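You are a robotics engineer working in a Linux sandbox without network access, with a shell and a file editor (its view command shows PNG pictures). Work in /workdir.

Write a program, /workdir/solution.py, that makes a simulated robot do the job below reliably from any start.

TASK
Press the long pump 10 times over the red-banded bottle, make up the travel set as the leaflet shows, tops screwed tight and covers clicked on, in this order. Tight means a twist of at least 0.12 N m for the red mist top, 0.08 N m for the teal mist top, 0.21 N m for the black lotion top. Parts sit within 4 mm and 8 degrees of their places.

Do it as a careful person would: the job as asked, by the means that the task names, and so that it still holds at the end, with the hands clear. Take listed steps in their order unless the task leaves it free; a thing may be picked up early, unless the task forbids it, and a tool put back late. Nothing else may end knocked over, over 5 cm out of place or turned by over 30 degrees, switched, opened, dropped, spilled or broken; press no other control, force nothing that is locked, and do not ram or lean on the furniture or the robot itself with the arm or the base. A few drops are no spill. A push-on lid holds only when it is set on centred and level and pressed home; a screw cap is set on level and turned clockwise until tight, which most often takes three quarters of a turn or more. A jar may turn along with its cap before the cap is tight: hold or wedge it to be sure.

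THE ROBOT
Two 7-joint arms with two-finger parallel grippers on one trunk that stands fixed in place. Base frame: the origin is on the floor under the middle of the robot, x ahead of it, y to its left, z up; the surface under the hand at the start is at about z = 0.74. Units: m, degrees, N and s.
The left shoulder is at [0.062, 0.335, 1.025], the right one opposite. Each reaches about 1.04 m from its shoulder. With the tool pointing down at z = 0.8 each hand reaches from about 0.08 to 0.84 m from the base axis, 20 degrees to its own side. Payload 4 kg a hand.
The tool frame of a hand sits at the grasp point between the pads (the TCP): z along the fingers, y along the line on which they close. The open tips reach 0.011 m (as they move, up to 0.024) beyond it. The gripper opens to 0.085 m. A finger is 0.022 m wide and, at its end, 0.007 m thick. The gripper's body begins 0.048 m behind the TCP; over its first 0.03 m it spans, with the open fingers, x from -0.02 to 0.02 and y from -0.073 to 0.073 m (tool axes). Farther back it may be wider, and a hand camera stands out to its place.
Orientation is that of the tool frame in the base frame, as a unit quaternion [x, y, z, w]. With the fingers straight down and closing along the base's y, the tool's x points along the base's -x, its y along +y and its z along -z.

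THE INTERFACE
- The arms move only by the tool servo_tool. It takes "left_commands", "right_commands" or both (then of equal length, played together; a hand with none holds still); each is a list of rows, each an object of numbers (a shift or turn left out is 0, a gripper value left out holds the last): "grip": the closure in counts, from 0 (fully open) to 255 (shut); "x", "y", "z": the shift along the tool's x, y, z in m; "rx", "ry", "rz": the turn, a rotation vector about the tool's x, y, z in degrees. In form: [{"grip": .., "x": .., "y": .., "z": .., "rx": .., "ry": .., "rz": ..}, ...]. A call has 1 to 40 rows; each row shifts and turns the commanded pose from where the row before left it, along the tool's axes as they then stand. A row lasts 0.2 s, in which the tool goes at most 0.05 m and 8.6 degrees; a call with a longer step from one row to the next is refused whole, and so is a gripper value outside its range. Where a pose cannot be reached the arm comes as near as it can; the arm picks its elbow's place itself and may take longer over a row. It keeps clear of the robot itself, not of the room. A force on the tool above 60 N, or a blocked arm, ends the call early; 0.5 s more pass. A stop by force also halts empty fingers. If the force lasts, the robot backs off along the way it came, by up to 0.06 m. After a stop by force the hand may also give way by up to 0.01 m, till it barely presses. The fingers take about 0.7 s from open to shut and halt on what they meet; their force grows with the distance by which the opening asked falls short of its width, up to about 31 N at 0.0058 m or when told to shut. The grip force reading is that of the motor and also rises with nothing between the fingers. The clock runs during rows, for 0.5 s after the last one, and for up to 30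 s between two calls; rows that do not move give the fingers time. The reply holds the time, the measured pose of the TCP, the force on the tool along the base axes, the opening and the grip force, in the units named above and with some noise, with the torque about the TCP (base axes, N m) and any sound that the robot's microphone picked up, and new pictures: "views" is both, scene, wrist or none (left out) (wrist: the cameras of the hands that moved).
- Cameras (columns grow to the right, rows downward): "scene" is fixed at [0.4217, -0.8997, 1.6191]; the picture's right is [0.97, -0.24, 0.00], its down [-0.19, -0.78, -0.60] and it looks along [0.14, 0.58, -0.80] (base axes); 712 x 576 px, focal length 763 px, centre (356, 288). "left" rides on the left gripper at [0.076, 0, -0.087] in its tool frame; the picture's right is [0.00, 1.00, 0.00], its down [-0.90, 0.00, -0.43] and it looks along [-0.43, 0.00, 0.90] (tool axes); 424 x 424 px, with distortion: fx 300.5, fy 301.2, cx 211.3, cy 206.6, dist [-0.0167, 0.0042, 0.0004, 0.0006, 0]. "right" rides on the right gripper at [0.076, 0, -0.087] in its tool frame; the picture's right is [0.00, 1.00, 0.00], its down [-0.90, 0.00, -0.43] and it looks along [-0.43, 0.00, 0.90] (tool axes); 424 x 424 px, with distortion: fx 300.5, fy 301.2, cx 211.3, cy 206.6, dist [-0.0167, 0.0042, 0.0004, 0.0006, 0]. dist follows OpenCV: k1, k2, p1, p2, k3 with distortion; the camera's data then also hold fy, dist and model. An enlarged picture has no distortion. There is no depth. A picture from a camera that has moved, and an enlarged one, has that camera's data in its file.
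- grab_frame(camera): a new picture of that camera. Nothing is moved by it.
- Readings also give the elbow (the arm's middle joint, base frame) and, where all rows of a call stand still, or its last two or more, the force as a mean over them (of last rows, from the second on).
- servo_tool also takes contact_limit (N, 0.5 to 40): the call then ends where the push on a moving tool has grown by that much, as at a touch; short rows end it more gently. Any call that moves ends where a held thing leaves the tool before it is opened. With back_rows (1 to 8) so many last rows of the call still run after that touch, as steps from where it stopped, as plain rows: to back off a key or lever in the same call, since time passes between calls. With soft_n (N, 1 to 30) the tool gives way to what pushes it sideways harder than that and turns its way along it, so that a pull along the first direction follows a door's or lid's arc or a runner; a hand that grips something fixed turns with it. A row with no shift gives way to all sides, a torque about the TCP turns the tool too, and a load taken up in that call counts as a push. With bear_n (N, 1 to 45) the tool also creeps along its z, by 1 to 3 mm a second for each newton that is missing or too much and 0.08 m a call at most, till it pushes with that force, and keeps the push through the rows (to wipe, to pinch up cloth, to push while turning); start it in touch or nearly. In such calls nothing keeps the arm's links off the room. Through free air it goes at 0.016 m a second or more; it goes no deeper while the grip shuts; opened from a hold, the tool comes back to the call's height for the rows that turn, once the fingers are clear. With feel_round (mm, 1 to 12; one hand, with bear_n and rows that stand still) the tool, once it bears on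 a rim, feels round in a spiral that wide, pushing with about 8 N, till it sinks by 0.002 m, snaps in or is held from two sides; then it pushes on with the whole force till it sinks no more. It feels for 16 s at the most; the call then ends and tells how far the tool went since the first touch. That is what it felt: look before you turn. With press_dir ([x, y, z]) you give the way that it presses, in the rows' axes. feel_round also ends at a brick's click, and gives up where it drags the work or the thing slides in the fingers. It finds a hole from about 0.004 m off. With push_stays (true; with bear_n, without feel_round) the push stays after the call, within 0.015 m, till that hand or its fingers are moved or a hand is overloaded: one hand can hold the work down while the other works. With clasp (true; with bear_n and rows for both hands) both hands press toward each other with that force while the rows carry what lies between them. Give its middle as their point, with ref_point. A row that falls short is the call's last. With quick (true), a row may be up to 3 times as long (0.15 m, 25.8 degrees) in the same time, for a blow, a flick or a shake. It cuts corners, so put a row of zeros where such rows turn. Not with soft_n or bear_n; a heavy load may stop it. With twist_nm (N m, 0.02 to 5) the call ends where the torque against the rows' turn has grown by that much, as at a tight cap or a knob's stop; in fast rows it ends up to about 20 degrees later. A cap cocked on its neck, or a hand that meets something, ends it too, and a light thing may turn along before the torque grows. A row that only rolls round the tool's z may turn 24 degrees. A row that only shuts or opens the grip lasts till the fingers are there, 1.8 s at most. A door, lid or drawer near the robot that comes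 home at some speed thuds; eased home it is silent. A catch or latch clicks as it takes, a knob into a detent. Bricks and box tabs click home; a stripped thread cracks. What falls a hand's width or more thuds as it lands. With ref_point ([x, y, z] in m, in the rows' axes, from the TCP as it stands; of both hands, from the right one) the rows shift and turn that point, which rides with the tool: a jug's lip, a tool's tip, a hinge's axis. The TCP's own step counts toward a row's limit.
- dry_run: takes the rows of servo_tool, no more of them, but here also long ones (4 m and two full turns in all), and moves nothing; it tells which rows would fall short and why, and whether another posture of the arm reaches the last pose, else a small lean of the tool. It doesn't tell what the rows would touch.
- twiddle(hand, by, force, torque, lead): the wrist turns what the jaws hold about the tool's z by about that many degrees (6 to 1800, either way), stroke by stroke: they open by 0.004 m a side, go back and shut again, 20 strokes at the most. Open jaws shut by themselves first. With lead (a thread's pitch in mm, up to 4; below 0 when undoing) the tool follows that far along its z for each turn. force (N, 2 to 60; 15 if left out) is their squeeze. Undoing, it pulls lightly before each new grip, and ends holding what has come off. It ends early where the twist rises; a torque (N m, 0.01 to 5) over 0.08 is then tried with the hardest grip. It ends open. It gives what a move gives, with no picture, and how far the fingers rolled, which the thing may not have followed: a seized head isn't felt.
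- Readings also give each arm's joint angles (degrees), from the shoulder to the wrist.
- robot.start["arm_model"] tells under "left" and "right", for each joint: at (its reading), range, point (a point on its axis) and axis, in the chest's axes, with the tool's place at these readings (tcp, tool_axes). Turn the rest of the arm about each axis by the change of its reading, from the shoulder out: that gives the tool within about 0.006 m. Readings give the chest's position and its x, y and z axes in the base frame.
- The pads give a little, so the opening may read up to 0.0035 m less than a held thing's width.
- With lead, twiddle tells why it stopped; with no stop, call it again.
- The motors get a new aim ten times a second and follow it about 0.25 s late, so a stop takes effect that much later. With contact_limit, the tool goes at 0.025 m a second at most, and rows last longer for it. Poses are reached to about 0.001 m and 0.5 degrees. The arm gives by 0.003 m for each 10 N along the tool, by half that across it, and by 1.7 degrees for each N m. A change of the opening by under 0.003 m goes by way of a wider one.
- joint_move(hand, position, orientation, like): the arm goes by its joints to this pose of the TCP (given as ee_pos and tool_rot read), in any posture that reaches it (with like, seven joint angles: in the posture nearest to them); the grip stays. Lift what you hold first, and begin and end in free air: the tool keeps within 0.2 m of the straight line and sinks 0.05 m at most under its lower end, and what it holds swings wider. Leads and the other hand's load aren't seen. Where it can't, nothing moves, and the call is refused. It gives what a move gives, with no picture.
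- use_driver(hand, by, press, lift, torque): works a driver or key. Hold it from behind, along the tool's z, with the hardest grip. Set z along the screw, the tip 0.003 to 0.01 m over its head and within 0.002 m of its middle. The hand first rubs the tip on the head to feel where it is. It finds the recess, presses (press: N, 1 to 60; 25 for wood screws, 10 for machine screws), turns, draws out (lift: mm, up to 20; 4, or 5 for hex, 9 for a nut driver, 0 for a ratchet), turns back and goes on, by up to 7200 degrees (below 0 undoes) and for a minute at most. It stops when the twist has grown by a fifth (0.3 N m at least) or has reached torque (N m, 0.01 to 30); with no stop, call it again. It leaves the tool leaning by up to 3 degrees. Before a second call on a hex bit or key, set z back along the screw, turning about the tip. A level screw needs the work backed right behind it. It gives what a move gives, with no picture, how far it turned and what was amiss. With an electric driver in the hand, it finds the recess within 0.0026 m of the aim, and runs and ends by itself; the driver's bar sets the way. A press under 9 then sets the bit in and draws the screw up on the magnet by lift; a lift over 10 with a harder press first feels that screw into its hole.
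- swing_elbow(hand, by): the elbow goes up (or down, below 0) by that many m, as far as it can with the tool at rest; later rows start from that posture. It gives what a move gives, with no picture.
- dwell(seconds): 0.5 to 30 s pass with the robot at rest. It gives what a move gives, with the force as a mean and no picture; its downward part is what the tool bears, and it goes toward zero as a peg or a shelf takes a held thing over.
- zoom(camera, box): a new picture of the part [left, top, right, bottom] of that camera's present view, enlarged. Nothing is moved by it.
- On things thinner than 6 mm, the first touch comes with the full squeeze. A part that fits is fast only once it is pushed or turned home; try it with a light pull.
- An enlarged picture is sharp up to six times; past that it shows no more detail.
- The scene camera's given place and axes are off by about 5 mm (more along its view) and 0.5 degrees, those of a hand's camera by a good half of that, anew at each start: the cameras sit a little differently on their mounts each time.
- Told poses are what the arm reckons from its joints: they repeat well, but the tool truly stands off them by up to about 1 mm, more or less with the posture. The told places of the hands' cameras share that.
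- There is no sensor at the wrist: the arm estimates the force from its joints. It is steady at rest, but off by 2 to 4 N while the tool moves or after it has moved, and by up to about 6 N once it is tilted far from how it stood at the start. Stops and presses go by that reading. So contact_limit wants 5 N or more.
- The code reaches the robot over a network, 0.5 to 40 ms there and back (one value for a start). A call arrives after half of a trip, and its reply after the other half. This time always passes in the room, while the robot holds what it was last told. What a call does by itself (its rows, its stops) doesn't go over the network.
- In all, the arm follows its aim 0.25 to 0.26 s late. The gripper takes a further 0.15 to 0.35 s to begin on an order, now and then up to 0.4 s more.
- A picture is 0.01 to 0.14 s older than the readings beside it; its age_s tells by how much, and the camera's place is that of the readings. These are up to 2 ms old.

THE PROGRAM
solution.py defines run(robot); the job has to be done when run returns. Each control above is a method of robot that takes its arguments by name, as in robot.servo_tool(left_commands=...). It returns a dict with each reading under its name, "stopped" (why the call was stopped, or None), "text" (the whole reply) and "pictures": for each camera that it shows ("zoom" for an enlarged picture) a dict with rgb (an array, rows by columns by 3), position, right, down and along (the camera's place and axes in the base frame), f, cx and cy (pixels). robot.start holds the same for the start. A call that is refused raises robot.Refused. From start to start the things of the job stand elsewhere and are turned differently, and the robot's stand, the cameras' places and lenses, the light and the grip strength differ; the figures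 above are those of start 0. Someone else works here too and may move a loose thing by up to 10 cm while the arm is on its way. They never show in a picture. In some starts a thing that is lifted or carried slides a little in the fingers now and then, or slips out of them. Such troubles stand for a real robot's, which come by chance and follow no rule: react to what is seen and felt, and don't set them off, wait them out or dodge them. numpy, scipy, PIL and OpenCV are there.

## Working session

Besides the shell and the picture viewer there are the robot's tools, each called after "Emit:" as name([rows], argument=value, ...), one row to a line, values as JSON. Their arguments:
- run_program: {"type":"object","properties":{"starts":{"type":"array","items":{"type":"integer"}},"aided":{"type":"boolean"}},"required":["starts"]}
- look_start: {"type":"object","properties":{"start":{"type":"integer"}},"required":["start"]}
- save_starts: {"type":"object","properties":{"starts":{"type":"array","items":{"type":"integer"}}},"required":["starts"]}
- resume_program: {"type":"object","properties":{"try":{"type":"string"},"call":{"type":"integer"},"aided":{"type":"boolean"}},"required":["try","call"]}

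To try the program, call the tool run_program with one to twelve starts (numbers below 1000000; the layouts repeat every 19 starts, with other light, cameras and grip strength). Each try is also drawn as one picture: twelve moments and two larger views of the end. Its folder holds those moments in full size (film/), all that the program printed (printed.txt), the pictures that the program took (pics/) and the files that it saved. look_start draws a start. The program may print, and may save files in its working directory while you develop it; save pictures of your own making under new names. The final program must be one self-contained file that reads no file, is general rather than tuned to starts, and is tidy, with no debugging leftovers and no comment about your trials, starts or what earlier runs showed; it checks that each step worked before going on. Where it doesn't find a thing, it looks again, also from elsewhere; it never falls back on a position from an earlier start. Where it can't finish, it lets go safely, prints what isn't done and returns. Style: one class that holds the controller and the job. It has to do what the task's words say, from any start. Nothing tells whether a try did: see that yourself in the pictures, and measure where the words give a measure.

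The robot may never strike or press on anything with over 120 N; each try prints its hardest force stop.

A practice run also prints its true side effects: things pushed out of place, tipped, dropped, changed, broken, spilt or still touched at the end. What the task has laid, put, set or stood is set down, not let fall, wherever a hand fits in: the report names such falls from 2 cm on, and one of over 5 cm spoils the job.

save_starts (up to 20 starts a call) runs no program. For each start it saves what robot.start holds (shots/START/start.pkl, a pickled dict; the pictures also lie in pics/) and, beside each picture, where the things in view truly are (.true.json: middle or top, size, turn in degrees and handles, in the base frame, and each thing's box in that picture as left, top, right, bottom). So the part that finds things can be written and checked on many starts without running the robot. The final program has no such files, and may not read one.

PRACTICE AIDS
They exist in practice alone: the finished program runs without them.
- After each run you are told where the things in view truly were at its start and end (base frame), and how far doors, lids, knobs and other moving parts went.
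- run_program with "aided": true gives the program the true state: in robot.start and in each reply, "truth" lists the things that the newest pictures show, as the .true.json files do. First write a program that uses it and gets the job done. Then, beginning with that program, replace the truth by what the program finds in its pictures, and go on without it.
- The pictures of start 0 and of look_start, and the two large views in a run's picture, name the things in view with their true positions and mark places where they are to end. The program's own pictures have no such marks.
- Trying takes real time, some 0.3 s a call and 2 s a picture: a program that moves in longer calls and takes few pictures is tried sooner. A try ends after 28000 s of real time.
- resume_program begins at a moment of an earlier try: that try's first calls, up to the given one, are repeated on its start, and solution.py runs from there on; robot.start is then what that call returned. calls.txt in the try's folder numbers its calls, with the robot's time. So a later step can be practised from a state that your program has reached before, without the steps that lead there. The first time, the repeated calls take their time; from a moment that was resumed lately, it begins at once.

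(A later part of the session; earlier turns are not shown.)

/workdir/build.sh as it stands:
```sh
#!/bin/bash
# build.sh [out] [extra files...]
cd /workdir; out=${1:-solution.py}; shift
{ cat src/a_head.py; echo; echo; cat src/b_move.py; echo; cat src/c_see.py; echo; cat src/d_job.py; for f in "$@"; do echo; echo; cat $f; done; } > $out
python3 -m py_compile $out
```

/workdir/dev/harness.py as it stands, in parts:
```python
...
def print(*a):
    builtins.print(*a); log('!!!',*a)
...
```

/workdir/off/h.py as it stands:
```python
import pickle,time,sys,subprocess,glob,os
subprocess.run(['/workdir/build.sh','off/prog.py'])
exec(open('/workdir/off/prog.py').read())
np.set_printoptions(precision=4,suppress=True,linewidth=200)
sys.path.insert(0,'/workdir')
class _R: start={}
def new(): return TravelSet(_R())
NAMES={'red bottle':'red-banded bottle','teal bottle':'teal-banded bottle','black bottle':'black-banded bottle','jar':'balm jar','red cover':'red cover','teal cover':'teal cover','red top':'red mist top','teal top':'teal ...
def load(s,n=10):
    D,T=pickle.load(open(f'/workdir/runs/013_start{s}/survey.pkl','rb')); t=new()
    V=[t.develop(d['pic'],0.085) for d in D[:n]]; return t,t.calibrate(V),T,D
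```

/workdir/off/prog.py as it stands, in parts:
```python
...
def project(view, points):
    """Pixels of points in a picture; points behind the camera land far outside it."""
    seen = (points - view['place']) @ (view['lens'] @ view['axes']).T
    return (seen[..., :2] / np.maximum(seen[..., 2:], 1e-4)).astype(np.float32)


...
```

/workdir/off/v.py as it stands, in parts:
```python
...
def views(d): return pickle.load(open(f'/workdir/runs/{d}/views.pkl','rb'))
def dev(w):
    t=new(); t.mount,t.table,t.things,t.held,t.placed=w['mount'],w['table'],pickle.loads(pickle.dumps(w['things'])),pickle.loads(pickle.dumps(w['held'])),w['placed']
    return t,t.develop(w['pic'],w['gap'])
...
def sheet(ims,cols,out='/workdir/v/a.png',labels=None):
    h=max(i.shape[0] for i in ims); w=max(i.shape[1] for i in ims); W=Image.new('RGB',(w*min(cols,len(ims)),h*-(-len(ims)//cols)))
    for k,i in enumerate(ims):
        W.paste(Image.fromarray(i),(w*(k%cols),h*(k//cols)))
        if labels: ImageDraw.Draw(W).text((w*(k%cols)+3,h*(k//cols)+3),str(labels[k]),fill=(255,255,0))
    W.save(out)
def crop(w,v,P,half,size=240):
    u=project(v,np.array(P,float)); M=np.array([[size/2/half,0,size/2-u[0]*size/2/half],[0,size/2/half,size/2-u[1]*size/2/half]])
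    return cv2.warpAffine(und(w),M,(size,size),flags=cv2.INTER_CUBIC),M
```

```bash
cd /workdir && sed -n 1,290p src/d_job.py
```

```text
    # ---------------------------------------------------------------- handling

    def grip_costs(self, name, poses, lift=0.03):
        """The hazard of getting the fingers to these grips and away again."""
        balls = hand_balls(open_gap(name))
        ways = [shifted(poses, back=back) for back in (0, 0.025, 0.05, 0.075)] + [shifted(poses, up=lift)]
        return sum(self.hazard(way, balls, [name]) for way in ways)

    def grips(self, name, goal, yaws):
        """The poses to grip a thing in, the best first, given its goal and the hand's yaws there."""
        thing = self.things[name]
        turns = YAWS
        if name in ('caddy', 'black top'):
            turns = thing['yaw'] + 180 * np.arange(-3, 4)
        poses, costs = [], []
        for pitch in PITCHES:
            here = gripping(name, thing['place'], thing['base'], turns, pitch)
            there = gripping(name, goal['place'], goal['base'], yaws, pitch)
            change = yaws - turns[:, None]
            onward = self.grip_costs(name, there, goal['lift']) + np.abs(change) * (1 + abs(pitch) / 10) / 600
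            midway = gripping(name, (thing['place'] + goal['place']) / 2, self.table + 0.15, YAWS, pitch)
            strained = partial(np.interp, xp=YAWS, fp=np.cumsum(self.strain(midway) > 0.8))
            onward += 3 * np.abs(strained(yaws) - strained(turns)[:, None])
            if name == 'caddy':
                onward[np.abs(wrap(change - goal['yaw'] + thing['yaw'])) > 20] = np.inf
            poses.append(here)
            costs.append(self.grip_costs(name, here, LIFTS[kind_of(name)]) + onward.min(1) + abs(pitch) / 30)
        return best_first(np.vstack(poses), np.concatenate(costs))

    def fetch(self, name, goal, yaws=YAWS):
        """Pick a thing up, with a grip that also suits the place where it is to go."""
        if self.held:
            return
        poses = self.grips(name, goal, yaws)
        if not len(poses) and not goal.get('aside'):
            self.fetch(name, self.open_ground(name))
            self.put_aside()
            poses = self.grips(name, goal, yaws)
        yaw, pitch = poses[self.travel(shifted(poses, back=0.075), gap=open_gap(name)), 3:]
        self.confirm(name, [self.look()])
        thing = self.things[name]
        pose = gripping(name, thing['place'], thing['base'], yaw, pitch)
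        self.travel(shifted(pose, back=0.06), gap=open_gap(name))
        self.take(name, pose)
        if name != 'caddy':
            self.held['seen'] = self.load_offset(self.look())
        self.glide([shifted(pose, up=LIFTS[kind_of(name)])], step=0.015)

    def take(self, name, pose):
        """Go in to a grip from just behind it, and shut the fingers on the thing."""
        thing, width, start = self.things[name], GRIPS[kind_of(name)][0], self.pose()
        if self.move([pose], step=0.005, contact_limit=7):
            self.glide([start])
            raise RuntimeError(f'the fingers met something on their way to the {name}')
        self.settle(pose)
        self.fingers(0)
        if not width - 0.005 < self.gap() < width + 0.003:
            self.fingers(open_gap(name))
            self.glide([start])
            raise RuntimeError(f'the fingers missed the {name}')
        place, rotation = self.frame()
        foot = rotation.inv().apply(np.r_[thing['place'], thing['base']] - place) * [1, 0, 1]
        self.held = {'name': name, 'foot': foot, 'turn': thing['yaw'] - pose[3], 'pitch': pose[4], 'seen': np.zeros(3)}

    def carrying(self, place, base, yaw):
        """The poses that have the held thing upright with its foot at a place."""
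        poses = np.stack(np.broadcast_arrays(*place, base, yaw, self.held['pitch']), -1)
        poses[..., :3] -= attitude(poses).apply(self.held['foot'])
        return poses

    def load_offset(self, view):
        """How far from its reckoned place the held thing's outline shows, in the tool's frame."""
        name = self.held['name']
        thing = self.things[name]
        place, fit = self.sharpen([view], self.shapes[name], thing['place'], thing['base'])
        return self.frame()[1].inv().apply(np.r_[place - thing['place'], 0]) * (fit > SURE['mark'])

    def inspect_load(self, view):
        """See how far the held thing has slid down in the fingers since they shut on it."""
        name, rotation = self.held['name'], self.frame()[1]
        thing, slides = self.things[name], np.arange(-0.002, 0.026, 0.0005)
        places = grid(thing['place'] + rotation.apply(self.held['seen'])[:2], 0.0003, 0.0003)
        fits = np.array([[self.agreement([view], self.shapes[name], places, thing['base'] - slide, play, tinted).max()
                          for play, tinted in ((0.0015, True), (0.0005, False))] for slide in slides])
        best = fits.sum(1).argmax()
        if fits[best, 0] > SURE['mark'] and slides[best] > 0.0027:
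            self.held['foot'] = self.held['foot'] + rotation.inv().apply([0, 0, -slides[best]])
            self.track_load()

    def lower(self, place, base, force=6):
        """Lower the held thing until it is borne; gives how far its foot then is over the base."""
        self.move([self.carrying(place, base - 0.005, self.pose()[3])], step=0.004, contact_limit=force)
        return self.things[self.held['name']]['base'] - base

    def release(self, back=0.07):
        name, self.held = self.held['name'], None
        self.note_set()
        self.fingers(open_gap(name))
        self.glide([shifted(self.pose(), back=back)], step=0.02)

    def goal_yaws(self, goal, yaws):
        """The hand's yaws at which the held thing can go to its goal, the best first."""
        name = self.held['name']
        costs = self.grip_costs(name, self.carrying(goal['place'], goal['base'], yaws), goal['lift'])
        return best_first(yaws, costs + np.abs(yaws - self.pose()[3]) / 600)

    def set_down(self, goal, yaws=YAWS):
        """Stand the held thing on the table."""
        name = self.held['name']
        poses = self.carrying(goal['place'], goal['base'] + goal['lift'], self.goal_yaws(goal, yaws))
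        self.settle(poses[self.travel(poses)], point=self.held['foot'])
        if not -0.004 < self.lower(goal['place'], goal['base']) < 0.022:
            self.glide([shifted(self.pose(), up=0.015)])
            raise RuntimeError(f'the {name} did not come down on the table')
        self.things[name]['base'] = goal['base']
        self.release()

    def open_ground(self, name):
        """A goal at which a thing can wait: a top's slot in the rack, else a roomy spot on the table."""
        if kind_of(name) == 'top':
            return {'place': self.slots[name], 'base': self.table + RACK_TOP, 'lift': LIFTS['top'], 'aside': True}
        thing = self.things[name]
        places = grid(WORK_MIDDLE - [0.06, 0], (0.2, 0.3), 0.02).reshape(-1, 2)
        skin = places[:, None] + np.unique(skin_of(name, thing['yaw'])[:, :2], axis=0)
        points = np.dstack([skin, np.full(skin.shape[:2], self.table + 0.06)]).reshape(-1, 3)
        room = np.min([self.footing(other, skin) for other in self.things if other != name], (0, 2))
        room = np.minimum(room, self.distances(points, self.things, 'right').reshape(len(places), -1).min(1))
        room = np.minimum(room, skin[..., 0].min(1) - self.table_edge)
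        place = places[np.argmax(room - 0.05 * np.linalg.norm(places - thing['place'], axis=1))]
        return {'place': place, 'base': self.table, 'yaw': thing['yaw'], 'lift': 0.015, 'aside': True}

    def put_aside(self):
        """Put the held thing where it can wait."""
        name = self.held['name']
        goal = self.open_ground(name)
        if kind_of(name) == 'top':
            self.travel(self.carrying(goal['place'], goal['base'] + goal['lift'], self.goal_yaws(goal, YAWS)))
            self.insert(goal, goal['base'] + TUBE_LONG)
            self.release()
        else:
            self.set_down(goal, wrap(self.pose()[3]) + 360 * np.arange(2) if name == 'caddy' else YAWS)

    def sight(self, slot, goal, yaws=YAWS):
        """Bring the held thing over one of the caddy's holes, see both in one picture, and correct the goal."""
        shape, base = self.marks_of(slot)[0]
        mark = np.r_[goal['place'], base + shape[:, 1].mean()]
        load, poses, costs = self.load_balls(), [], []
        for rank, yaw in enumerate(self.goal_yaws(goal, yaws)[:3]):
            for ahead, aside in itertools.product((0.015, 0, -0.03, -0.06), (0, -0.025, 0.025, -0.045, 0.045)):
                place = goal['place'] + ahead * heading(yaw) + aside * heading(yaw + 90)
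                poses.append(self.carrying(place, goal['base'] + goal['lift'], yaw))
                ray = attitude(poses[-1]).inv().apply(mark - poses[-1][:3]) - CAMERA
                ray /= np.linalg.norm(ray)
                clear = np.linalg.norm(np.cross(load[:, :3] - CAMERA, ray), axis=1).min()
                costs.append(10 * rank + (np.arccos(ray @ CAMERA_AXIS) / 0.35) ** 4
                             + 3 * max(1 - clear / 0.014, 0) + 20 * np.hypot(ahead, aside))
        self.travel(best_first(poses, costs + self.hazard(poses, np.vstack([hand_balls(self.gap()), load]))))
        view = self.look()
        self.inspect_load(view)
        place, fit = self.candidates([view], shape, base, goal['place'], 0.01)[0]
        if fit < SURE['mark']:
            self.confirm('caddy', [], 0.002)
            self.travel(self.carrying(goal['place'], goal['base'] + goal['lift'], self.goal_yaws(goal, yaws)))
        else:
            self.things['caddy']['place'] = self.things['caddy']['place'] + place - goal['place']
            self.note_set()
        goal['place'] = self.hole(slot)

    def line_up(self, goal, height):
        """Bring the held thing down over its goal until its foot is at a height."""
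        name, yaw = self.held['name'], self.pose()[3]
        above = max(self.things[name]['base'], goal['base'] + goal['lift'])
        self.glide([self.carrying(goal['place'], above, yaw)], step=0.02)
        pose = self.carrying(goal['place'], height, yaw)
        if self.move([pose], step=0.005, contact_limit=7):
            raise RuntimeError(f'the {name} met something on its way down')
        self.settle(pose, point=self.held['foot'])

    def feel_in(self, place, twist):
        """Press the held thing lightly on a rim and twist it to and fro, in a spiral, until it drops in."""
        name, yaw = self.held['name'], self.pose()[3]
        rim = self.things[name]['base']
        radii = np.sqrt(np.r_[1:31, 1:71]) * 0.00033
        spiral = place + radii[:, None] * heading(360 * radii / 0.0007 + np.repeat([0, 180], [30, 70]))
        self.nudge([0, 0, -0.0025])
        for places in np.split(spiral, 10):
            height = self.things[name]['base']
            if height < rim - 0.0015:
                return
            self.move(list(self.carrying(places.T, height, yaw - twist * (1 - np.abs(np.linspace(-0.8, 1, 10))))))

    def insert(self, goal, rim, twist=5):
        """Lower the held thing past a rim to its goal, feeling for the way in where it catches."""
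        name, base = self.held['name'], goal['base']
        self.line_up(goal, rim + 0.005)
        if self.lower(goal['place'], base) > (rim - base) / 2:
            self.feel_in(goal['place'], twist)
            if self.lower(self.things[name]['place'], base, 8) > (rim - base) / 2:
                raise RuntimeError(f'the {name} did not go in')

    # ---------------------------------------------------------------- the job

    def survey(self):
        """Look over the whole table and find every thing."""
        self.glide([np.r_[LEFT_PARK, max(self.pose('left')[3], 90), 0]], 'left')
        self.get_ready('right')
        views = []
        for pose in SURVEY:
            self.glide([pose])
            views.append(self.look())
        views = self.calibrate(views)
        for name in THINGS:
            self.spot(name, views, WORK_MIDDLE, WORK_HALF)
        if not set(THINGS) <= set(self.things):
            for pose in SURVEY[::-1]:
                self.glide([np.add(pose, [-0.03, 0.04, 0, 25, 0])])
                views.append(self.look())
            for name in THINGS:
                if name not in self.things and not self.spot(name, views, WORK_MIDDLE, WORK_HALF):
                    raise RuntimeError(f'the {name} is not to be found')
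        self.map_table(views)

    def outlet(self):
        """Look at the pump from above; gives the place under its spout."""
        views = self.outlook('pump', ((165, -30), (195, -22)))
        self.confirm('pump', views)
        pump = self.things['pump']
        pump['yaw'], fit = self.find_spout(views, pump['place'])
        if fit < SURE['spout']:
            raise RuntimeError('the spout of the pump does not show')
        return pump['place'] + SPOUT_REACH * heading(pump['yaw'])

    def fill(self):
        """Stand the red bottle under the spout and press the pump."""
        name = 'red bottle'
        goal = {'place': self.outlet(), 'base': self.table, 'lift': 0.015}
        if self.held or np.linalg.norm(self.things[name]['place'] - goal['place']) > 0.004:
            self.fetch(name, goal)
            self.set_down(goal)
            self.confirm(name, [self.look()])
            if np.linalg.norm(self.things[name]['place'] - self.outlet()) > 0.004:
                raise RuntimeError('the red bottle is not under the spout')
        self.press()

    def press(self):
        """Press the pump's head down to its stop with the shut fingers, and let it rise, ten times."""
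        head = np.r_[self.things['pump']['place'], self.table + PUMP_TALL]
        poses = np.array([[*head, yaw, pitch] for yaw in YAWS for pitch in (-35, -25, -15, 15, 25, 35)])
        corners = np.c_[0.011 * np.sign(poses[:, 4]), np.zeros(len(poses)), np.full(len(poses), finger_tip(0))]
        poses[:, :3] -= attitude(poses).apply(corners)
        costs = sum(self.hazard(shifted(poses, up=up), hand_balls(0), ['pump']) for up in (0.03, -PUMP_STROKE))
        poses = best_first(poses, costs + np.abs(poses[:, 4]) / 60 + np.abs(poses[:, 3] - self.pose()[3]) / 300)
        pose = poses[self.travel(shifted(poses, up=0.03), gap=0)]
        depth = 0.036
        while self.presses < PUMP_PRESSES:
            self.glide([shifted(pose, up=0.008)])
            self.nudge([0, 0, -0.008 - depth], rows=5)
            sunk = pose[2] - self.pose()[2]
            while self.presses == 0 or sunk < PUMP_STROKE - 0.002:
                self.nudge([0, 0, -0.004])
                depth, before, sunk = depth + 0.004, sunk, pose[2] - self.pose()[2]
                if sunk - before < 0.001 or depth > 0.06:
                    break
            self.nudge([0, 0, 0.008 + depth], rows=5)
            if not PUMP_STROKE - 0.004 < sunk < PUMP_STROKE + 0.006:
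                self.glide([shifted(pose, up=0.03)])
                raise RuntimeError('the pump did not go down as it should')
            self.presses += 1
        self.glide([shifted(pose, up=0.03)])

    def holding(self, place, way):
        """The left hand's poses around a bottle in the caddy."""
        place = place - 0.013 * heading(way)
        return np.stack(np.broadcast_arrays(place[..., 0], place[..., 1], self.table + 0.057, way + 180.0, -80), -1)

    def work_spot(self):
        """Where both hands best get at the caddy: its place and yaw, and the left hand's heading."""
        caddy = self.things['caddy']
        loose = [name for name in THINGS if kind_of(name) in ('bottle', 'cover', 'jar')]
        gone = ['caddy'] + [name for name in loose if kind_of(name) == 'bottle']
        best = (np.inf, None)
        for way, side in itertools.product(range(-92, -43, 8), (-90, 90)):
            yaw = way + side
            places = grid((0.47, -0.26), (0.18, 0.28), 0.02).reshape(-1, 2)
            skin = places[:, None] + np.unique(skin_of('caddy', yaw)[:, :2], axis=0)
            points = np.dstack([skin, np.full(skin.shape[:2], self.table + 0.028)])
            room = self.distances(points.reshape(-1, 3), ['caddy', 'left'], 'right').reshape(len(places), -1).min(1)
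            room = np.minimum(room, skin[..., 0].min(1) - self.table_edge - 0.01)
            askew = np.abs(wrap(azimuth(places - SHOULDER['left'][:2]) - way))
            costs = 0.03 / np.maximum(room, 1e-4) + (askew / 30) ** 2 + np.linalg.norm(places - caddy['place'], axis=1)
```

```bash
cd /workdir && sed -n 291,562p src/d_job.py; cat dev/harness.py dev/drop.py; cat rs.sh; cat off/v.py
```

```text
            for name in loose:
                offset = self.things[name]['place'] - places
                apart = np.hypot(np.maximum(np.abs(offset @ heading(yaw)) - 0.075, 0), offset @ heading(way))
                near = 0.06 if kind_of(name) == 'bottle' else 0.068
                costs += np.where(apart < near, np.inf, np.maximum(1 - (apart - near) / 0.045, 0) ** 2)
            usable = np.isfinite(costs) & (room > 0.01) & (askew < 30)
            places, costs = places[usable], costs[usable]
            if not len(places):
                continue
            for tint in ('red', 'black'):
                holes = places + HOLES[tint] * heading(yaw)
                hold = self.holding(holes, way)
                for poses in (hold, shifted(hold, back=0.06), 0.6 * shifted(hold, back=0.06) + 0.4 * READY['left']):
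                    costs += self.hazard(poses, hand_balls(0.042), gone + ['right'], 'left')
                for turn in STROKE:
                    costs += self.hazard(gripping('top', holes, self.table + 0.12, way + turn, 0),
                                         hand_balls(0.035), gone + ['left'])
            costs += np.min([self.hazard(gripping('jar', places + HOLES['jar'] * heading(yaw), self.table,
                                                  (yaw + turn) % 360, pitch), hand_balls(0.058), gone + ['left'])
                             for turn, pitch in ((0, -35), (180, 35))], 0)
            if costs.min() < best[0]:
                best = costs.min(), (places[costs.argmin()], yaw, way)
        if not best[1]:
            raise RuntimeError('there is no free spot for the caddy')
        return best[1]

    def place_caddy(self):
        """Stand the caddy where the left hand can hold the bottles in it."""
        place, yaw, self.way = self.work_spot()
        goal = {'place': place, 'base': self.table, 'yaw': yaw, 'lift': 0.015}
        self.fetch('caddy', goal, yaw + 180 * np.arange(-1, 4))
        self.set_down(goal, wrap(yaw - self.held['turn']) + 360 * np.arange(2))
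        self.glide([shifted(self.pose(), up=0.08)])
        self.confirm('caddy', [self.look()])

    def stow(self, name):
        """Stand a bottle or the jar in its hole."""
        slot = name.split()[0]
        goal = dict(self.seat(name), lift=0.075)
        self.fetch(name, goal)
        self.sight(slot, goal)
        self.insert(goal, self.table + CADDY_TOP)
        self.placed.append(name)
        self.release()

    def hold_bottle(self, place):
        """Take hold of a bottle in the caddy with the left hand, square to the caddy."""
        self.way += wrap(2 * (self.things['caddy']['yaw'] + 90 - self.way)) / 2
        pose = self.holding(place, self.way)
        self.travel(shifted(pose, back=0.05), 'left', gap=LEFT_GAP)
        self.settle(shifted(pose, back=0.03), 'left')
        self.clasping = True
        if self.move([pose], 'left', step=0.005, contact_limit=7):
            raise RuntimeError('the left hand met something on its way to the bottle')
        self.settle(pose, 'left')
        self.clasp_bottle()

    def clasp_bottle(self):
        self.fingers(0, 'left')
        if not 0.026 < self.gap('left') < 0.034:
            raise RuntimeError('the left hand missed the bottle')

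    def free_bottle(self):
        self.fingers(LEFT_GAP, 'left')
        self.clasping = False
        self.glide([shifted(self.pose('left'), back=0.055)], 'left', step=0.015)

    def see_lotion_spout(self):
        """Look straight down on the lotion top and note where its spout points."""
        top = self.things['black top']
        poses = np.array([[*top['place'], top['base'] + 0.19, yaw, -10] for yaw in YAWS])
        poses[:, :3] -= attitude(poses).apply(CAMERA)
        costs = self.hazard(poses, hand_balls(self.gap())) + np.abs(YAWS - self.pose()[3]) / 200
        for skip in (0, 4):
            self.travel(best_first(poses, costs)[skip:])
            yaw, fit = self.find_lotion_spout(self.look())
            if fit > SURE['lotion spout']:
                top['yaw'] = yaw
                return
        raise RuntimeError('the spout of the lotion top does not show')

    def regrip(self, name):
        """Take a top that is on its bottle from straight above, with room to turn it clockwise."""
        top, yaw = self.things[name], self.way + STROKE[0]
        if name == 'black top':
            yaw += 10 - (yaw - top['yaw']) % 180
        pose = gripping(name, top['place'], top['base'], yaw, 0)
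        self.travel(shifted(pose, up=0.045), gap=open_gap(name))
        self.take(name, pose)

    def turn(self, degrees, lead=0.0, **options):
        """Turn the held top clockwise about its bottle's axis; gives how far it went."""
        name, yaw = self.held['name'], self.pose()[3]
        axis = self.hole(name.split()[0])
        turns = np.linspace(0, degrees, int(abs(degrees) / 7.5) + 2)[1:]
        self.move(list(self.carrying(axis, self.things[name]['base'] - lead * turns / 360, yaw - turns)), **options)
        return yaw - self.pose()[3]

    def wind(self, degrees):
        """Screw the held top down, stroke by stroke, unless it binds."""
        name, last = self.held['name'], self.way + STROKE[-1]
        while degrees > 2 and not self.now['stopped']:
            if self.pose()[3] < last + 3:
                self.release(back=0.045)
                self.regrip(name)
            degrees -= self.turn(min(degrees, self.pose()[3] - last), THREAD_PITCH, twist_nm=0.5)

    def set_on(self, tint):
        """Set a top on its bottle, which the left hand holds."""
        name, bottle = tint + ' top', self.things[tint + ' bottle']
        goal = {'place': bottle['place'], 'base': bottle['base'] + TOP_SET, 'lift': TUBE_LONG + 0.022}
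        yaws = np.array([self.way + STROKE[0]], float)
        self.fetch(name, goal, yaws)
        self.sight(tint, goal, yaws)
        self.hold_bottle(goal['place'])
        self.sight(tint, goal, yaws)
        self.insert(goal, bottle['base'] + BOTTLE_TALL, twist=38)
        place, rotation = self.frame()
        self.held['foot'] = rotation.inv().apply(np.r_[goal['place'], goal['base']] - place)
        self.placed.append(name)
        self.nudge([0, 0, -0.0015])

    def is_tight(self, tint):
        """Turn a top a little while pulling it up against the left hand.

        On its thread it stays down.  Once it is tight one of the grips slips, at a twist well
        over that asked for, and the pull then makes the hands creep apart.
        """
        def apart():
            return self.frame()[0][2] - self.frame('left')[0][2]

        name = tint + ' top'
        if name == 'black top':
            self.see_lotion_spout()
        self.regrip(name)
        slack = apart()
        firm = not self.nudge([0, 0, TRIAL_PULL], rows=3) and apart() - slack < 0.002
        taut = apart()
        if firm:
            self.turn(TRIAL_TURN)
        creep = apart() - taut
        firm = firm and not self.now['stopped'] and creep < 0.0035
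        if firm:
            self.nudge([0, 0, -TRIAL_PULL], rows=3)
        elif self.gap() > GRIPS['top'][0] - 0.002:
            self.reseat(name)
        self.release(back=0.045)
        return firm and creep > 0.0008

    def reseat(self, name):
        """Let down a top that has come up, with or without its bottle, and screw it on a little."""
        self.fingers(LEFT_GAP, 'left')
        self.lower(**self.seat(name))
        self.clasp_bottle()
        self.turn(TRIAL_TURN, THREAD_PITCH)

    def screw_on(self, tint):
        """Set a top on its bottle and screw it tight."""
        if tint + ' top' in self.placed:
            self.search('caddy')
            self.hold_bottle(self.hole(tint))
        else:
            self.set_on(tint)
            self.wind(THREAD_TURN - 15)
            self.release(back=0.045)
        if not any(self.is_tight(tint) for _ in range(12)):
            raise RuntimeError(f'the {tint} top does not get tight')
        self.free_bottle()

    def aim_spout(self):
        """Turn the lotion top, with its bottle, until its spout points at the jar's hole."""
        name = 'black top'
        self.search('caddy')
        for _ in range(6):
            self.see_lotion_spout()
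            astray = wrap(self.things[name]['yaw'] - self.things['caddy']['yaw'])
            if abs(astray) < 2.5:
                return
            self.regrip(name)
            yaw = self.pose()[3] - self.way
            self.turn(yaw - np.clip(yaw - astray, STROKE[-1] - 10, STROKE[0] + 20))
            self.release(back=0.045)
        raise RuntimeError('the spout of the lotion top does not stay in line')

    def cover(self, tint):
        """Press a cover on to its top until it snaps home."""
        name = tint + ' cover'
        goal = dict(self.seat(name), lift=0.075)
        self.fetch(name, goal)
        self.sight(tint, goal)
        self.line_up(goal, goal['base'] + 0.032)
        self.heard = ''
        left = self.lower(goal['place'], goal['base'])
        if 'snap' not in self.heard and 0.003 < left < 0.014:
            self.feel_in(goal['place'], 38)
            left = self.lower(self.things[name]['place'], goal['base'], 10)
        if 'snap' in self.heard or left < 0.014:
            self.nudge([0, 0, -0.004])
            if 'snap' not in self.heard:
                self.nudge([0, 0, -0.007], rows=3)
        if 'snap' not in self.heard and self.things[name]['base'] > goal['base'] + 0.002:
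            raise RuntimeError(f'the {name} did not snap on')
        self.placed.append(name)
        self.release()

    def check_set(self):
        """See that the last thing to go into each hole's stack is there."""
        views = self.search('caddy')
        for name in ('red cover', 'teal cover', 'black top', 'jar'):
            seat = self.seat(name)
            place, fit = self.candidates(views, self.shapes[name], seat['base'], seat['place'], 0.004)[0]
            if fit < SURE['mark'] or np.linalg.norm(place - seat['place']) > 0.004:
                raise RuntimeError(f'the {name} does not show in its place')

    def summon_left(self):
        """Bring the left hand in, with the right one out of its way."""
        self.travel([(0.5, -0.45, height, self.pose()[3], 0) for height in (1.0, 1.08)] + [READY['right']])
        self.get_ready('left')

    def dismiss_left(self):
        """Take the left hand well away from the work."""
        self.travel([shifted(READY['left'], (0, far), far / 3) for far in (0.18, 0.1, 0)], 'left')

    def recover(self, let_go):
        """After a mishap, get both hands free of the work; let_go also has the load put down."""
        if self.held and self.held['name'] in self.placed:
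            self.release()
        self.come_clear()
        if self.clasping:
            self.free_bottle()
        if self.held and let_go:
            self.put_aside()

    def withdraw(self):
        """Put down what is still held and take both hands clear."""
        self.recover(True)
        if self.frame('left')[0][1] < READY['left'][1]:
            self.dismiss_left()
        self.travel([shifted(self.pose(), up=up) for up in (0.1, 0.05, 0)])

    def steps(self):
        return ([('looking over the table', self.survey), ('filling the red bottle', self.fill),
                 ('placing the caddy', self.place_caddy)]
                + [(f'the {tint} bottle', partial(self.stow, tint + ' bottle')) for tint in COLOURS]
                + [('bringing the left hand in', self.summon_left)]
                + [(f'the {tint} top', partial(self.screw_on, tint)) for tint in COLOURS]
                + [('taking the left hand away', self.dismiss_left), ('turning the lotion spout', self.aim_spout)]
                + [(f'the {tint} cover', partial(self.cover, tint)) for tint in COLOURS[:2]]
                + [('the jar', partial(self.stow, 'jar')), ('checking the set', self.check_set)])

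    def persist(self, title, step):
        """Do a step, trying again after a mishap; tells whether it got done."""
        for attempt in range(6):
            try:
                if attempt:
                    self.recover(attempt % 2 == 0)
                step()
                return True
            except Exception as trouble:
                print(f'{title}: {trouble}')
        return False

    def work(self):
        steps = self.steps()
        while steps and self.persist(*steps[0]):
            del steps[0]
        self.persist('taking the hands clear', self.withdraw)
        print('Not done: ' + ', '.join(title for title, _ in steps) if steps else 'The travel set is made up.')


def run(robot):
    TravelSet(robot).work()
# ======================= development harness =======================
import builtins, pickle, time, traceback, base64, zlib
np.set_printoptions(precision=4, suppress=True, linewidth=220)
NAMES={'red bottle':'red-banded bottle','teal bottle':'teal-banded bottle','black bottle':'black-banded bottle','jar':'balm jar','red cover':'red cover','teal cover':'teal cover','red top':'red mist top','teal top':'teal mist top','black top':'black lotion top','caddy':'bamboo caddy','pump':'round sanitiser bottle','rack':'drying stand','leaflet':'travel set leaflet'}
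_log=open('log.txt','w')
def log(*a): builtins.print(*a,file=_log,flush=True)
def print(*a):
    builtins.print(*a); log('!!!',*a)
def extra(r): return [l for l in r['text'].split('\n') if l and not l.startswith(('left_','right_','chest','clock','right joints','left joints'))]
class Proxy:
    def __init__(s,robot,n=0):
        s.r=robot; s.start=robot.start; s.Refused=robot.Refused; s.n=n; s.T={}; s.seen={}; s.job=None; s.rel=None; s.take(robot.start)
    def take(s,r):
        for t in r.get('truth') or []:
            old=s.T.get(t['name']); s.T[t['name']]=t; s.seen[t['name']]=s.n
            j=s.job; held=j.held['name'] if j and j.held else None
            if held and NAMES[held]==t['name'] and 'right_ee_pos' in r:
                rel=Rotation.from_quat(r['right_tool_rot']).inv().apply(np.subtract(t['centre'],r['right_ee_pos']))
                if s.rel is None or s.rel[0] is not j.held: s.rel=(j.held,rel,t.get('tilt',0))
                elif np.linalg.norm(rel-s.rel[1])>0.003 or abs(t.get('tilt',0)-s.rel[2])>2:
                    log('      ~ IN HAND',t['name'],((rel-s.rel[1])*1000).round(1),t['centre'],'yaw',t.get('yaw'),'tilt',t.get('tilt')); s.rel=(j.held,rel,t.get('tilt',0))
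                continue
            if old and t['name'] in NAMES.values() and (np.linalg.norm(np.subtract(old['centre'],t['centre']))>0.004 or abs(old.get('tilt',0)-t.get('tilt',0))>3):
                log('      ~',t['name'],old['centre'],'->',t['centre'],'yaw',t.get('yaw'),'tilt',t.get('tilt'))
    def __getattr__(s,name):
        def call(**kw):
            s.n+=1
            try: r=getattr(s.r,name)(**kw)
            except s.Refused as e:
                log('  #%d %s REFUSED %s'%(s.n,name,str(e)[:200])); raise
            if name=='dry_run':
                if 'short' in r['text']: log('  #%d dry'%s.n,r['text'][:230].replace('\n',' '))
                return r
            h=kw.get('hand') or ('left' if 'left_commands' in kw else 'right')
            if h+'_ee_pos' in r:
                rows=kw.get(h+'_commands') or []
                R=Rotation.from_quat(r[h+'_tool_rot']); yaw=azimuth(R.apply([0,1,0]))-90; f=R.apply([0,0,1])
                opt=' '.join('%s=%s'%(k[:5],v) for k,v in kw.items() if k in('contact_limit','twist_nm','bear_n','feel_round','views'))
                log('  #%d %.1f %s%d %s'%(s.n,r['clock'],h[0] if name=='servo_tool' else name,len(rows),opt),np.array(r[h+'_ee_pos']),'y%.1f p%.1f'%(yaw%360,np.degrees(np.arctan2(f[:2]@heading(yaw),-f[2]))),'F',r[h+'_contact_force'],'Tz',r[h+'_ft_torque'][2],'g',r[h+'_finger_gap'],'j',np.round(r[h+'_joint angles']).astype(int).tolist(),(r['stopped'] or '')[:90],' '.join(e[:160] for e in extra(r) if not e.startswith('stopped')) if r['stopped'] or 'heard' in r['text'] or 'feel_round' in kw else '')
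            s.take(r); return r
        return call
def foot_of(t):
    c=np.array(t['centre']); return c
STATE=('mount','table','things','held','placed','way','clutter','table_edge','presses')
class Dev(TravelSet):
    def __init__(s,robot):
        super().__init__(robot); s.views=[]; s.depth=0; s.title=''
    def state(s): return {k:getattr(s,k) for k in s.__dict__ if k not in('robot','now','shapes','views','depth','title')}
    def look(s):
        v=super().look()
        s.views.append(dict(n=s.robot.n,title=s.title,pic=s.now['pictures']['right'],gap=s.gap(),pose=s.pose(),frame=s.frame(),held=pickle.loads(pickle.dumps(s.held)),things=pickle.loads(pickle.dumps(s.things)),truth={k:t for k,t in s.robot.T.items() if s.robot.seen[k]==s.robot.n},mount=s.mount,table=s.table,placed=list(s.placed)))
        return v
    def err(s,name,place=None):
        t=s.robot.T.get(NAMES.get(name))
        if not t or name not in s.things: return ''
        p=s.things[name]['place'] if place is None else place
        return '%s err %s tilt %s z %s/%.4f yaw %s/%.0f (age %d)'%(name,((p-t['centre'][:2])*1000).round(1),t.get('tilt'),t.get('foot_top_z'),s.things[name]['base'],t.get('yaw'),wrap(s.things[name]['yaw']),s.robot.n-s.robot.seen[t['name']])
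    def spot(s,name,views,centre,half):
        s.fits=[]; ok=super().spot(name,views,centre,half); log('    spot',ok,'fit %.2f'%max(s.fits or [0]),s.err(name) or name); return ok
    def sharpen(s,*a):
        r=super().sharpen(*a); s.fits=getattr(s,'fits',[])+[r[1]]; return r
    def inspect_load(s,view):
        n=s.held['name']; f0=s.held['foot']; s.fits=[0]; super().inspect_load(view); log('    load',s.err(n),'slid %.1f'%(1000*np.linalg.norm(s.held['foot']-f0)),'seen',(s.held['seen']*1000).round(1))
    def sight(s,slot,goal,*a):
        p=goal['place'].copy(); super().sight(slot,goal,*a); log('    sight shift',((goal['place']-p)*1000).round(1),'fit %.2f'%max(s.fits[1:]),goal['place'])
    def release(s,*a,**k):
        n=s.held['name']; super().release(*a,**k); log('    released',s.err(n))
    def find_spout(s,views,place):
        r=super().find_spout(views,place); t=s.robot.T.get('long pump')
        log('    spout',r,azimuth(np.subtract(t['centre'],t['handles'][0])) if t else ''); return r
    def find_lotion_spout(s,view):
        r=super().find_lotion_spout(view); T=s.robot.T; log('    lotion',wrap(r[0]),'%.2f'%r[1],'true',T.get(NAMES['black top'],{}).get('yaw'),'caddy',T.get(NAMES['caddy'],{}).get('yaw'),wrap(s.things['caddy']['yaw'])); return r
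    def lower(s,place,base,*a):
        r=super().lower(place,base,*a); log('    lower left %.4f'%r,s.err(s.held['name'])); return r
    def feel_in(s,*a):
        n=s.robot.n; super().feel_in(*a); log('    felt in',s.robot.n-n-1)
    def tops(s,tint):
        T=s.robot.T; a,b=T.get(NAMES[tint+' top'],{}),T.get(NAMES[tint+' bottle'],{})
        return 'rel %.0f top %s bot %s dz %.1f tilt %s'%(wrap(a.get('yaw',0)-b.get('yaw',0)),a.get('yaw'),b.get('yaw'),1000*(a['centre'][2]-b['centre'][2]),b.get('tilt')) if a and b else ''
    def turn(s,degrees,*a,**k):
        ap=lambda:s.frame()[0][2]-s.frame('left')[0][2]
        tint=s.held['name'].split()[0]; a0=ap(); t0=s.tops(tint); F=s.now['right_contact_force'][2]; r=super().turn(degrees,*a,**k)
        log('    turned %.0f creep %.2f Fz %.1f->%.1f |'%(r,1000*(ap()-a0),F,s.now['right_contact_force'][2]),t0 if abs(degrees-30)<1e-6 else '','=>',s.tops(tint)); return r
    def nudge(s,shift,*a,**k):
        ap=lambda:s.frame()[0][2]-s.frame('left')[0][2]
        a0=ap(); r=super().nudge(shift,*a,**k)
        if shift[2]==TRIAL_PULL: log('    pulled %.2f'%(1000*(ap()-a0)),'grip',s.now['right_gripper_force'],s.now['left_gripper_force'])
        return r
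    def candidates(s,views,shape,base,centre,half):
        r=super().candidates(views,shape,base,centre,half)
        if s.title=='checking the set' and half==0.004: log('    check',((r[0][0]-centre)*1000).round(1),'fit %.2f'%r[0][1])
        return r
    def work_spot(s):
        r=super().work_spot(); log('    work spot',r); return r
    def save(s):
        pickle.dump(s.views,open('views.pkl','wb'))
    def steps(s):
        def wrapped(i,title,step):
            def go():
                s.title=title; t0=time.process_time()
                log('== %d %s  call %d clock %.1f'%(i,title,s.robot.n,s.now['clock']))
                if not hasattr(s,'mark%d'%i):
                    setattr(s,'mark%d'%i,1); pickle.dump((s.robot.n,{k:v for k,v in s.state().items() if not k.startswith('mark')}),open('state%02d.pkl'%i,'wb'))
                try: step()
                except RuntimeError: raise
                except Exception: log(traceback.format_exc()); raise
                finally: log('   cpu %.1f'%(time.process_time()-t0)); s.save()
            return go
        return [(t,wrapped(i,t,f)) for i,(t,f) in enumerate(super().steps())][FIRST:LAST]
FIRST,LAST,RESUME=0,99,None
def begin(robot):
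    n,state=pickle.loads(zlib.decompress(base64.b64decode(RESUME))) if RESUME else (0,{})
    job=Dev(Proxy(robot,n)); job.__dict__.update(state); job.robot.job=job; return job
def run(robot):
    job=begin(robot)
    try: job.work()
    except Exception: log(traceback.format_exc()); raise
    finally: job.save()
def run(robot):
    job=begin(robot); job.title='survey'; job.survey(); rng=np.random.default_rng(int(abs(robot.start['right_ee_pos'][0])*1e4)); T=job.robot.T
    names=['red top','teal cover','black bottle','black top','jar','red cover','teal bottle','teal top']
    for name in names:
        try:
            job.title='drop '+name; kind=kind_of(name)
            job.fetch(name,dict(job.things[name],lift=0.03,aside=True))
            job.things['x jar']=dict(job.things[name],base=job.table); job.things['x jar']['place']=np.array([0.45,-0.4])+rng.uniform(-.1,.1,2)
            goal=job.open_ground('x jar'); del job.things['x jar']
            h=rng.uniform(0.10,0.19) if kind=='top' else rng.uniform(0.06,0.16) if kind=='cover' else rng.uniform(0.05,0.11)
            d=heading(rng.uniform(0,360))*0.025
            job.travel(job.carrying(goal['place']-d,job.table+h,job.goal_yaws(dict(goal,base=job.table+h),YAWS)))
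            rows=job.rows('right',[shifted(job.pose(),2*d,0.01)],0.0125,8); rows[0]['grip']=job.counts(open_gap(name)); job.held=None
            job.servo('right',rows); job.servo('right',[{}]*8); del job.things[name]
            job.glide([shifted(job.pose(),up=0.05)])
            def above(place,z):
                poses=np.array([[*place,job.table+z,yaw,-20] for yaw in YAWS]); poses[:,:3]-=attitude(poses).apply(CAMERA)
                job.travel(best_first(poses,job.hazard(poses,hand_balls(0.085))+np.abs(YAWS-job.pose()[3])/200),gap=0.085); return job.look()
            job.title='wide '+name; above(goal['place'],0.36); t=T[NAMES[name]]
            job.title='near '+name; above(np.array(t['centre'][:2])+rng.uniform(-.01,.01,2),0.25); t=T[NAMES[name]]
            log('DROP',name,'h %.2f'%h,'went %.0f'%(1000*np.linalg.norm(t['centre'][:2]-goal['place'])),t['centre'],'tilt',t.get('tilt'),'age',job.robot.n-job.robot.seen[t['name']])
            job.things['y%d jar'%len(job.things)]=dict(place=np.array(t['centre'][:2]),base=job.table,yaw=0)
        except Exception: log(traceback.format_exc()); job.held=None; job.come_clear()
    job.title='final'
    for pose in SURVEY:
        job.travel([(*pose[:2],pose[2]+up,*pose[3:]) for up in (0,0.05)],gap=0.085); job.look()
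    job.save()
#!/bin/bash
# rs.sh rundir step last [extra]: build a dev solution that resumes at a saved step; prints the call number
python3 - "$@" <<'P'
import sys,pickle,zlib,base64,subprocess
d,i,last=sys.argv[1],int(sys.argv[2]),int(sys.argv[3])
raw=open(f'runs/{d}/state{i:02d}.pkl','rb').read()
open('dev/resume.py','w').write(f"\nFIRST,LAST,RESUME={i},{last},{base64.b64encode(zlib.compress(raw))!r}\n")
subprocess.run(['./build.sh','solution.py','dev/harness.py','dev/resume.py']+sys.argv[4:])
print('call',pickle.loads(raw)[0])
P
from h import *
from PIL import Image, ImageDraw
def views(d): return pickle.load(open(f'/workdir/runs/{d}/views.pkl','rb'))
def dev(w):
    t=new(); t.mount,t.table,t.things,t.held,t.placed=w['mount'],w['table'],pickle.loads(pickle.dumps(w['things'])),pickle.loads(pickle.dumps(w['held'])),w['placed']
    return t,t.develop(w['pic'],w['gap'])
def und(w):
    p=w['pic']; K=np.array([[p['f'],0,p['cx']],[0,p['fy'],p['cy']],[0,0,1]]); return cv2.undistort(p['rgb'],K,np.array(p['dist']))
def sheet(ims,cols,out='/workdir/v/a.png',labels=None):
    h=max(i.shape[0] for i in ims); w=max(i.shape[1] for i in ims); W=Image.new('RGB',(w*min(cols,len(ims)),h*-(-len(ims)//cols)))
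    for k,i in enumerate(ims):
        W.paste(Image.fromarray(i),(w*(k%cols),h*(k//cols)))
        if labels: ImageDraw.Draw(W).text((w*(k%cols)+3,h*(k//cols)+3),str(labels[k]),fill=(255,255,0))
    W.save(out)
def crop(w,v,P,half,size=240):
    u=project(v,np.array(P,float)); M=np.array([[size/2/half,0,size/2-u[0]*size/2/half],[0,size/2/half,size/2-u[1]*size/2/half]])
    return cv2.warpAffine(und(w),M,(size,size),flags=cv2.INTER_CUBIC),M
```

```bash
cd /workdir && export PYTHONPATH=$PYTHONPATH:off OMP_NUM_THREADS=1 && ls runs | tail -20 && grep -h DROP runs/028_*/log.txt | grep top && cat > off/q.py <<'E'
from v import *
V=views('027_start50')
ims=[];L=[]
for w in V:
    if w['title'] in('the black top','the red cover') and 'rack' in w['things']:
        t,v=dev(w); P=np.r_[w['things']['rack']['place'],0.82]
        u=project(v,P); d=np.linalg.norm(P-v['place'])
        if 40<u[0]<380 and 20<u[1]<330 and d<0.4:
            ims.append(crop(w,v,P,0.09*300/d,400)[0]); L.append('%s %d %.2f'%(w['title'],w['n'],d))
print(L, V[5]['truth'].get('drying stand'))
sheet(ims[:6],3,labels=L)
E
python3 off/q.py
```

```text
026_start45
026_start46
026_start47
026_start48
026_start49
027_start38
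027_start47
027_start49
027_start50
027_start51
027_start52
027_start53
027_start54
027_start55
027_start56
028_start1
028_start10
028_start14
028_start3
028_start6
DROP red top h 0.19 went 163 [0.207, -0.437, 0.752] tilt 90 age 0
DROP black top h 0.15 went 17 [0.345, -0.427, 0.751] tilt 80 age 0
DROP teal top h 0.17 went 185 [0.51, -0.315, 0.758] tilt 99 age 0
DROP black top h 0.15 went 17 [0.392, -0.425, 0.751] tilt 80 age 0
DROP teal top h 0.17 went 130 [0.485, -0.549, 0.752] tilt 90 age 0
DROP red top h 0.17 went 14 [0.329, -0.469, 0.752] tilt 90 age 0
DROP black top h 0.14 went 10 [0.312, -0.366, 0.751] tilt 80 age 0
DROP teal top h 0.17 went 5 [0.425, -0.402, 0.752] tilt 90 age 0
DROP red top h 0.11 went 202 [0.31, -0.212, 0.752] tilt 90 age 0
DROP black top h 0.18 went 38 [0.463, -0.29, 0.751] tilt 80 age 0
DROP teal top h 0.19 went 16 [0.496, -0.402, 0.752] tilt 90 age 0
DROP red top h 0.16 went 369 [0.04, -0.624, 0.012] tilt 90 age 0
DROP black top h 0.11 went 62 [0.396, -0.522, 0.752] tilt 90 age 0
DROP teal top h 0.17 went 160 [0.818, -0.448, 0.777] tilt 119 age 0
['the black top 329 0.21', 'the black top 335 0.15'] None
```

View /workdir/v/a.png

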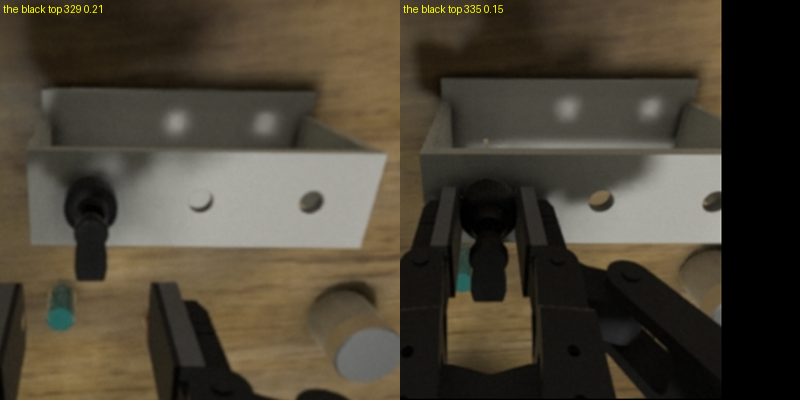

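```bash
cd /workdir && export PYTHONPATH=$PYTHONPATH:off OMP_NUM_THREADS=1 && cat off/h.py && cat > off/q.py <<'E'
from v import *
N={'red top':'red mist top','teal top':'teal mist top','black top':'black lotion top'}
ims=[];L=[]
for d in (1,3,6,10,14):
  for w in views('028_start%d'%d):
    if w['title'].startswith('near') and w['title'].endswith('top'):
        n=w['title'][5:]; T=w['truth'].get(N[n])
        if not T or T['centre'][2]<0.7: continue
        t,v=dev(w); P=np.array(T['centre']); dd=np.linalg.norm(P-v['place'])
        ims.append(crop(w,v,P,0.085*300/dd,300)[0]); L.append('%d %s yaw %s tilt %s'%(d,n,T.get('yaw'),T.get('tilt')))
print(T)
sheet(ims,5,labels=L)
E
python3 off/q.py
```

```text
import pickle,time,sys,subprocess,glob,os
subprocess.run(['/workdir/build.sh','off/prog.py'])
exec(open('/workdir/off/prog.py').read())
np.set_printoptions(precision=4,suppress=True,linewidth=200)
sys.path.insert(0,'/workdir')
class _R: start={}
def new(): return TravelSet(_R())
NAMES={'red bottle':'red-banded bottle','teal bottle':'teal-banded bottle','black bottle':'black-banded bottle','jar':'balm jar','red cover':'red cover','teal cover':'teal cover','red top':'red mist top','teal top':'teal mist top','black top':'black lotion top','caddy':'bamboo caddy','pump':'round sanitiser bottle'}
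def load(s,n=10):
    D,T=pickle.load(open(f'/workdir/runs/013_start{s}/survey.pkl','rb')); t=new()
    V=[t.develop(d['pic'],0.085) for d in D[:n]]; return t,t.calibrate(V),T,D
{'name': 'teal mist top', 'centre': [0.425, -0.402, 0.752], 'size': [0.023, 0.023, 0.094], 'yaw': 92.0, 'tilt': 90, 'foot_top_z': [0.738, 0.765]}
```

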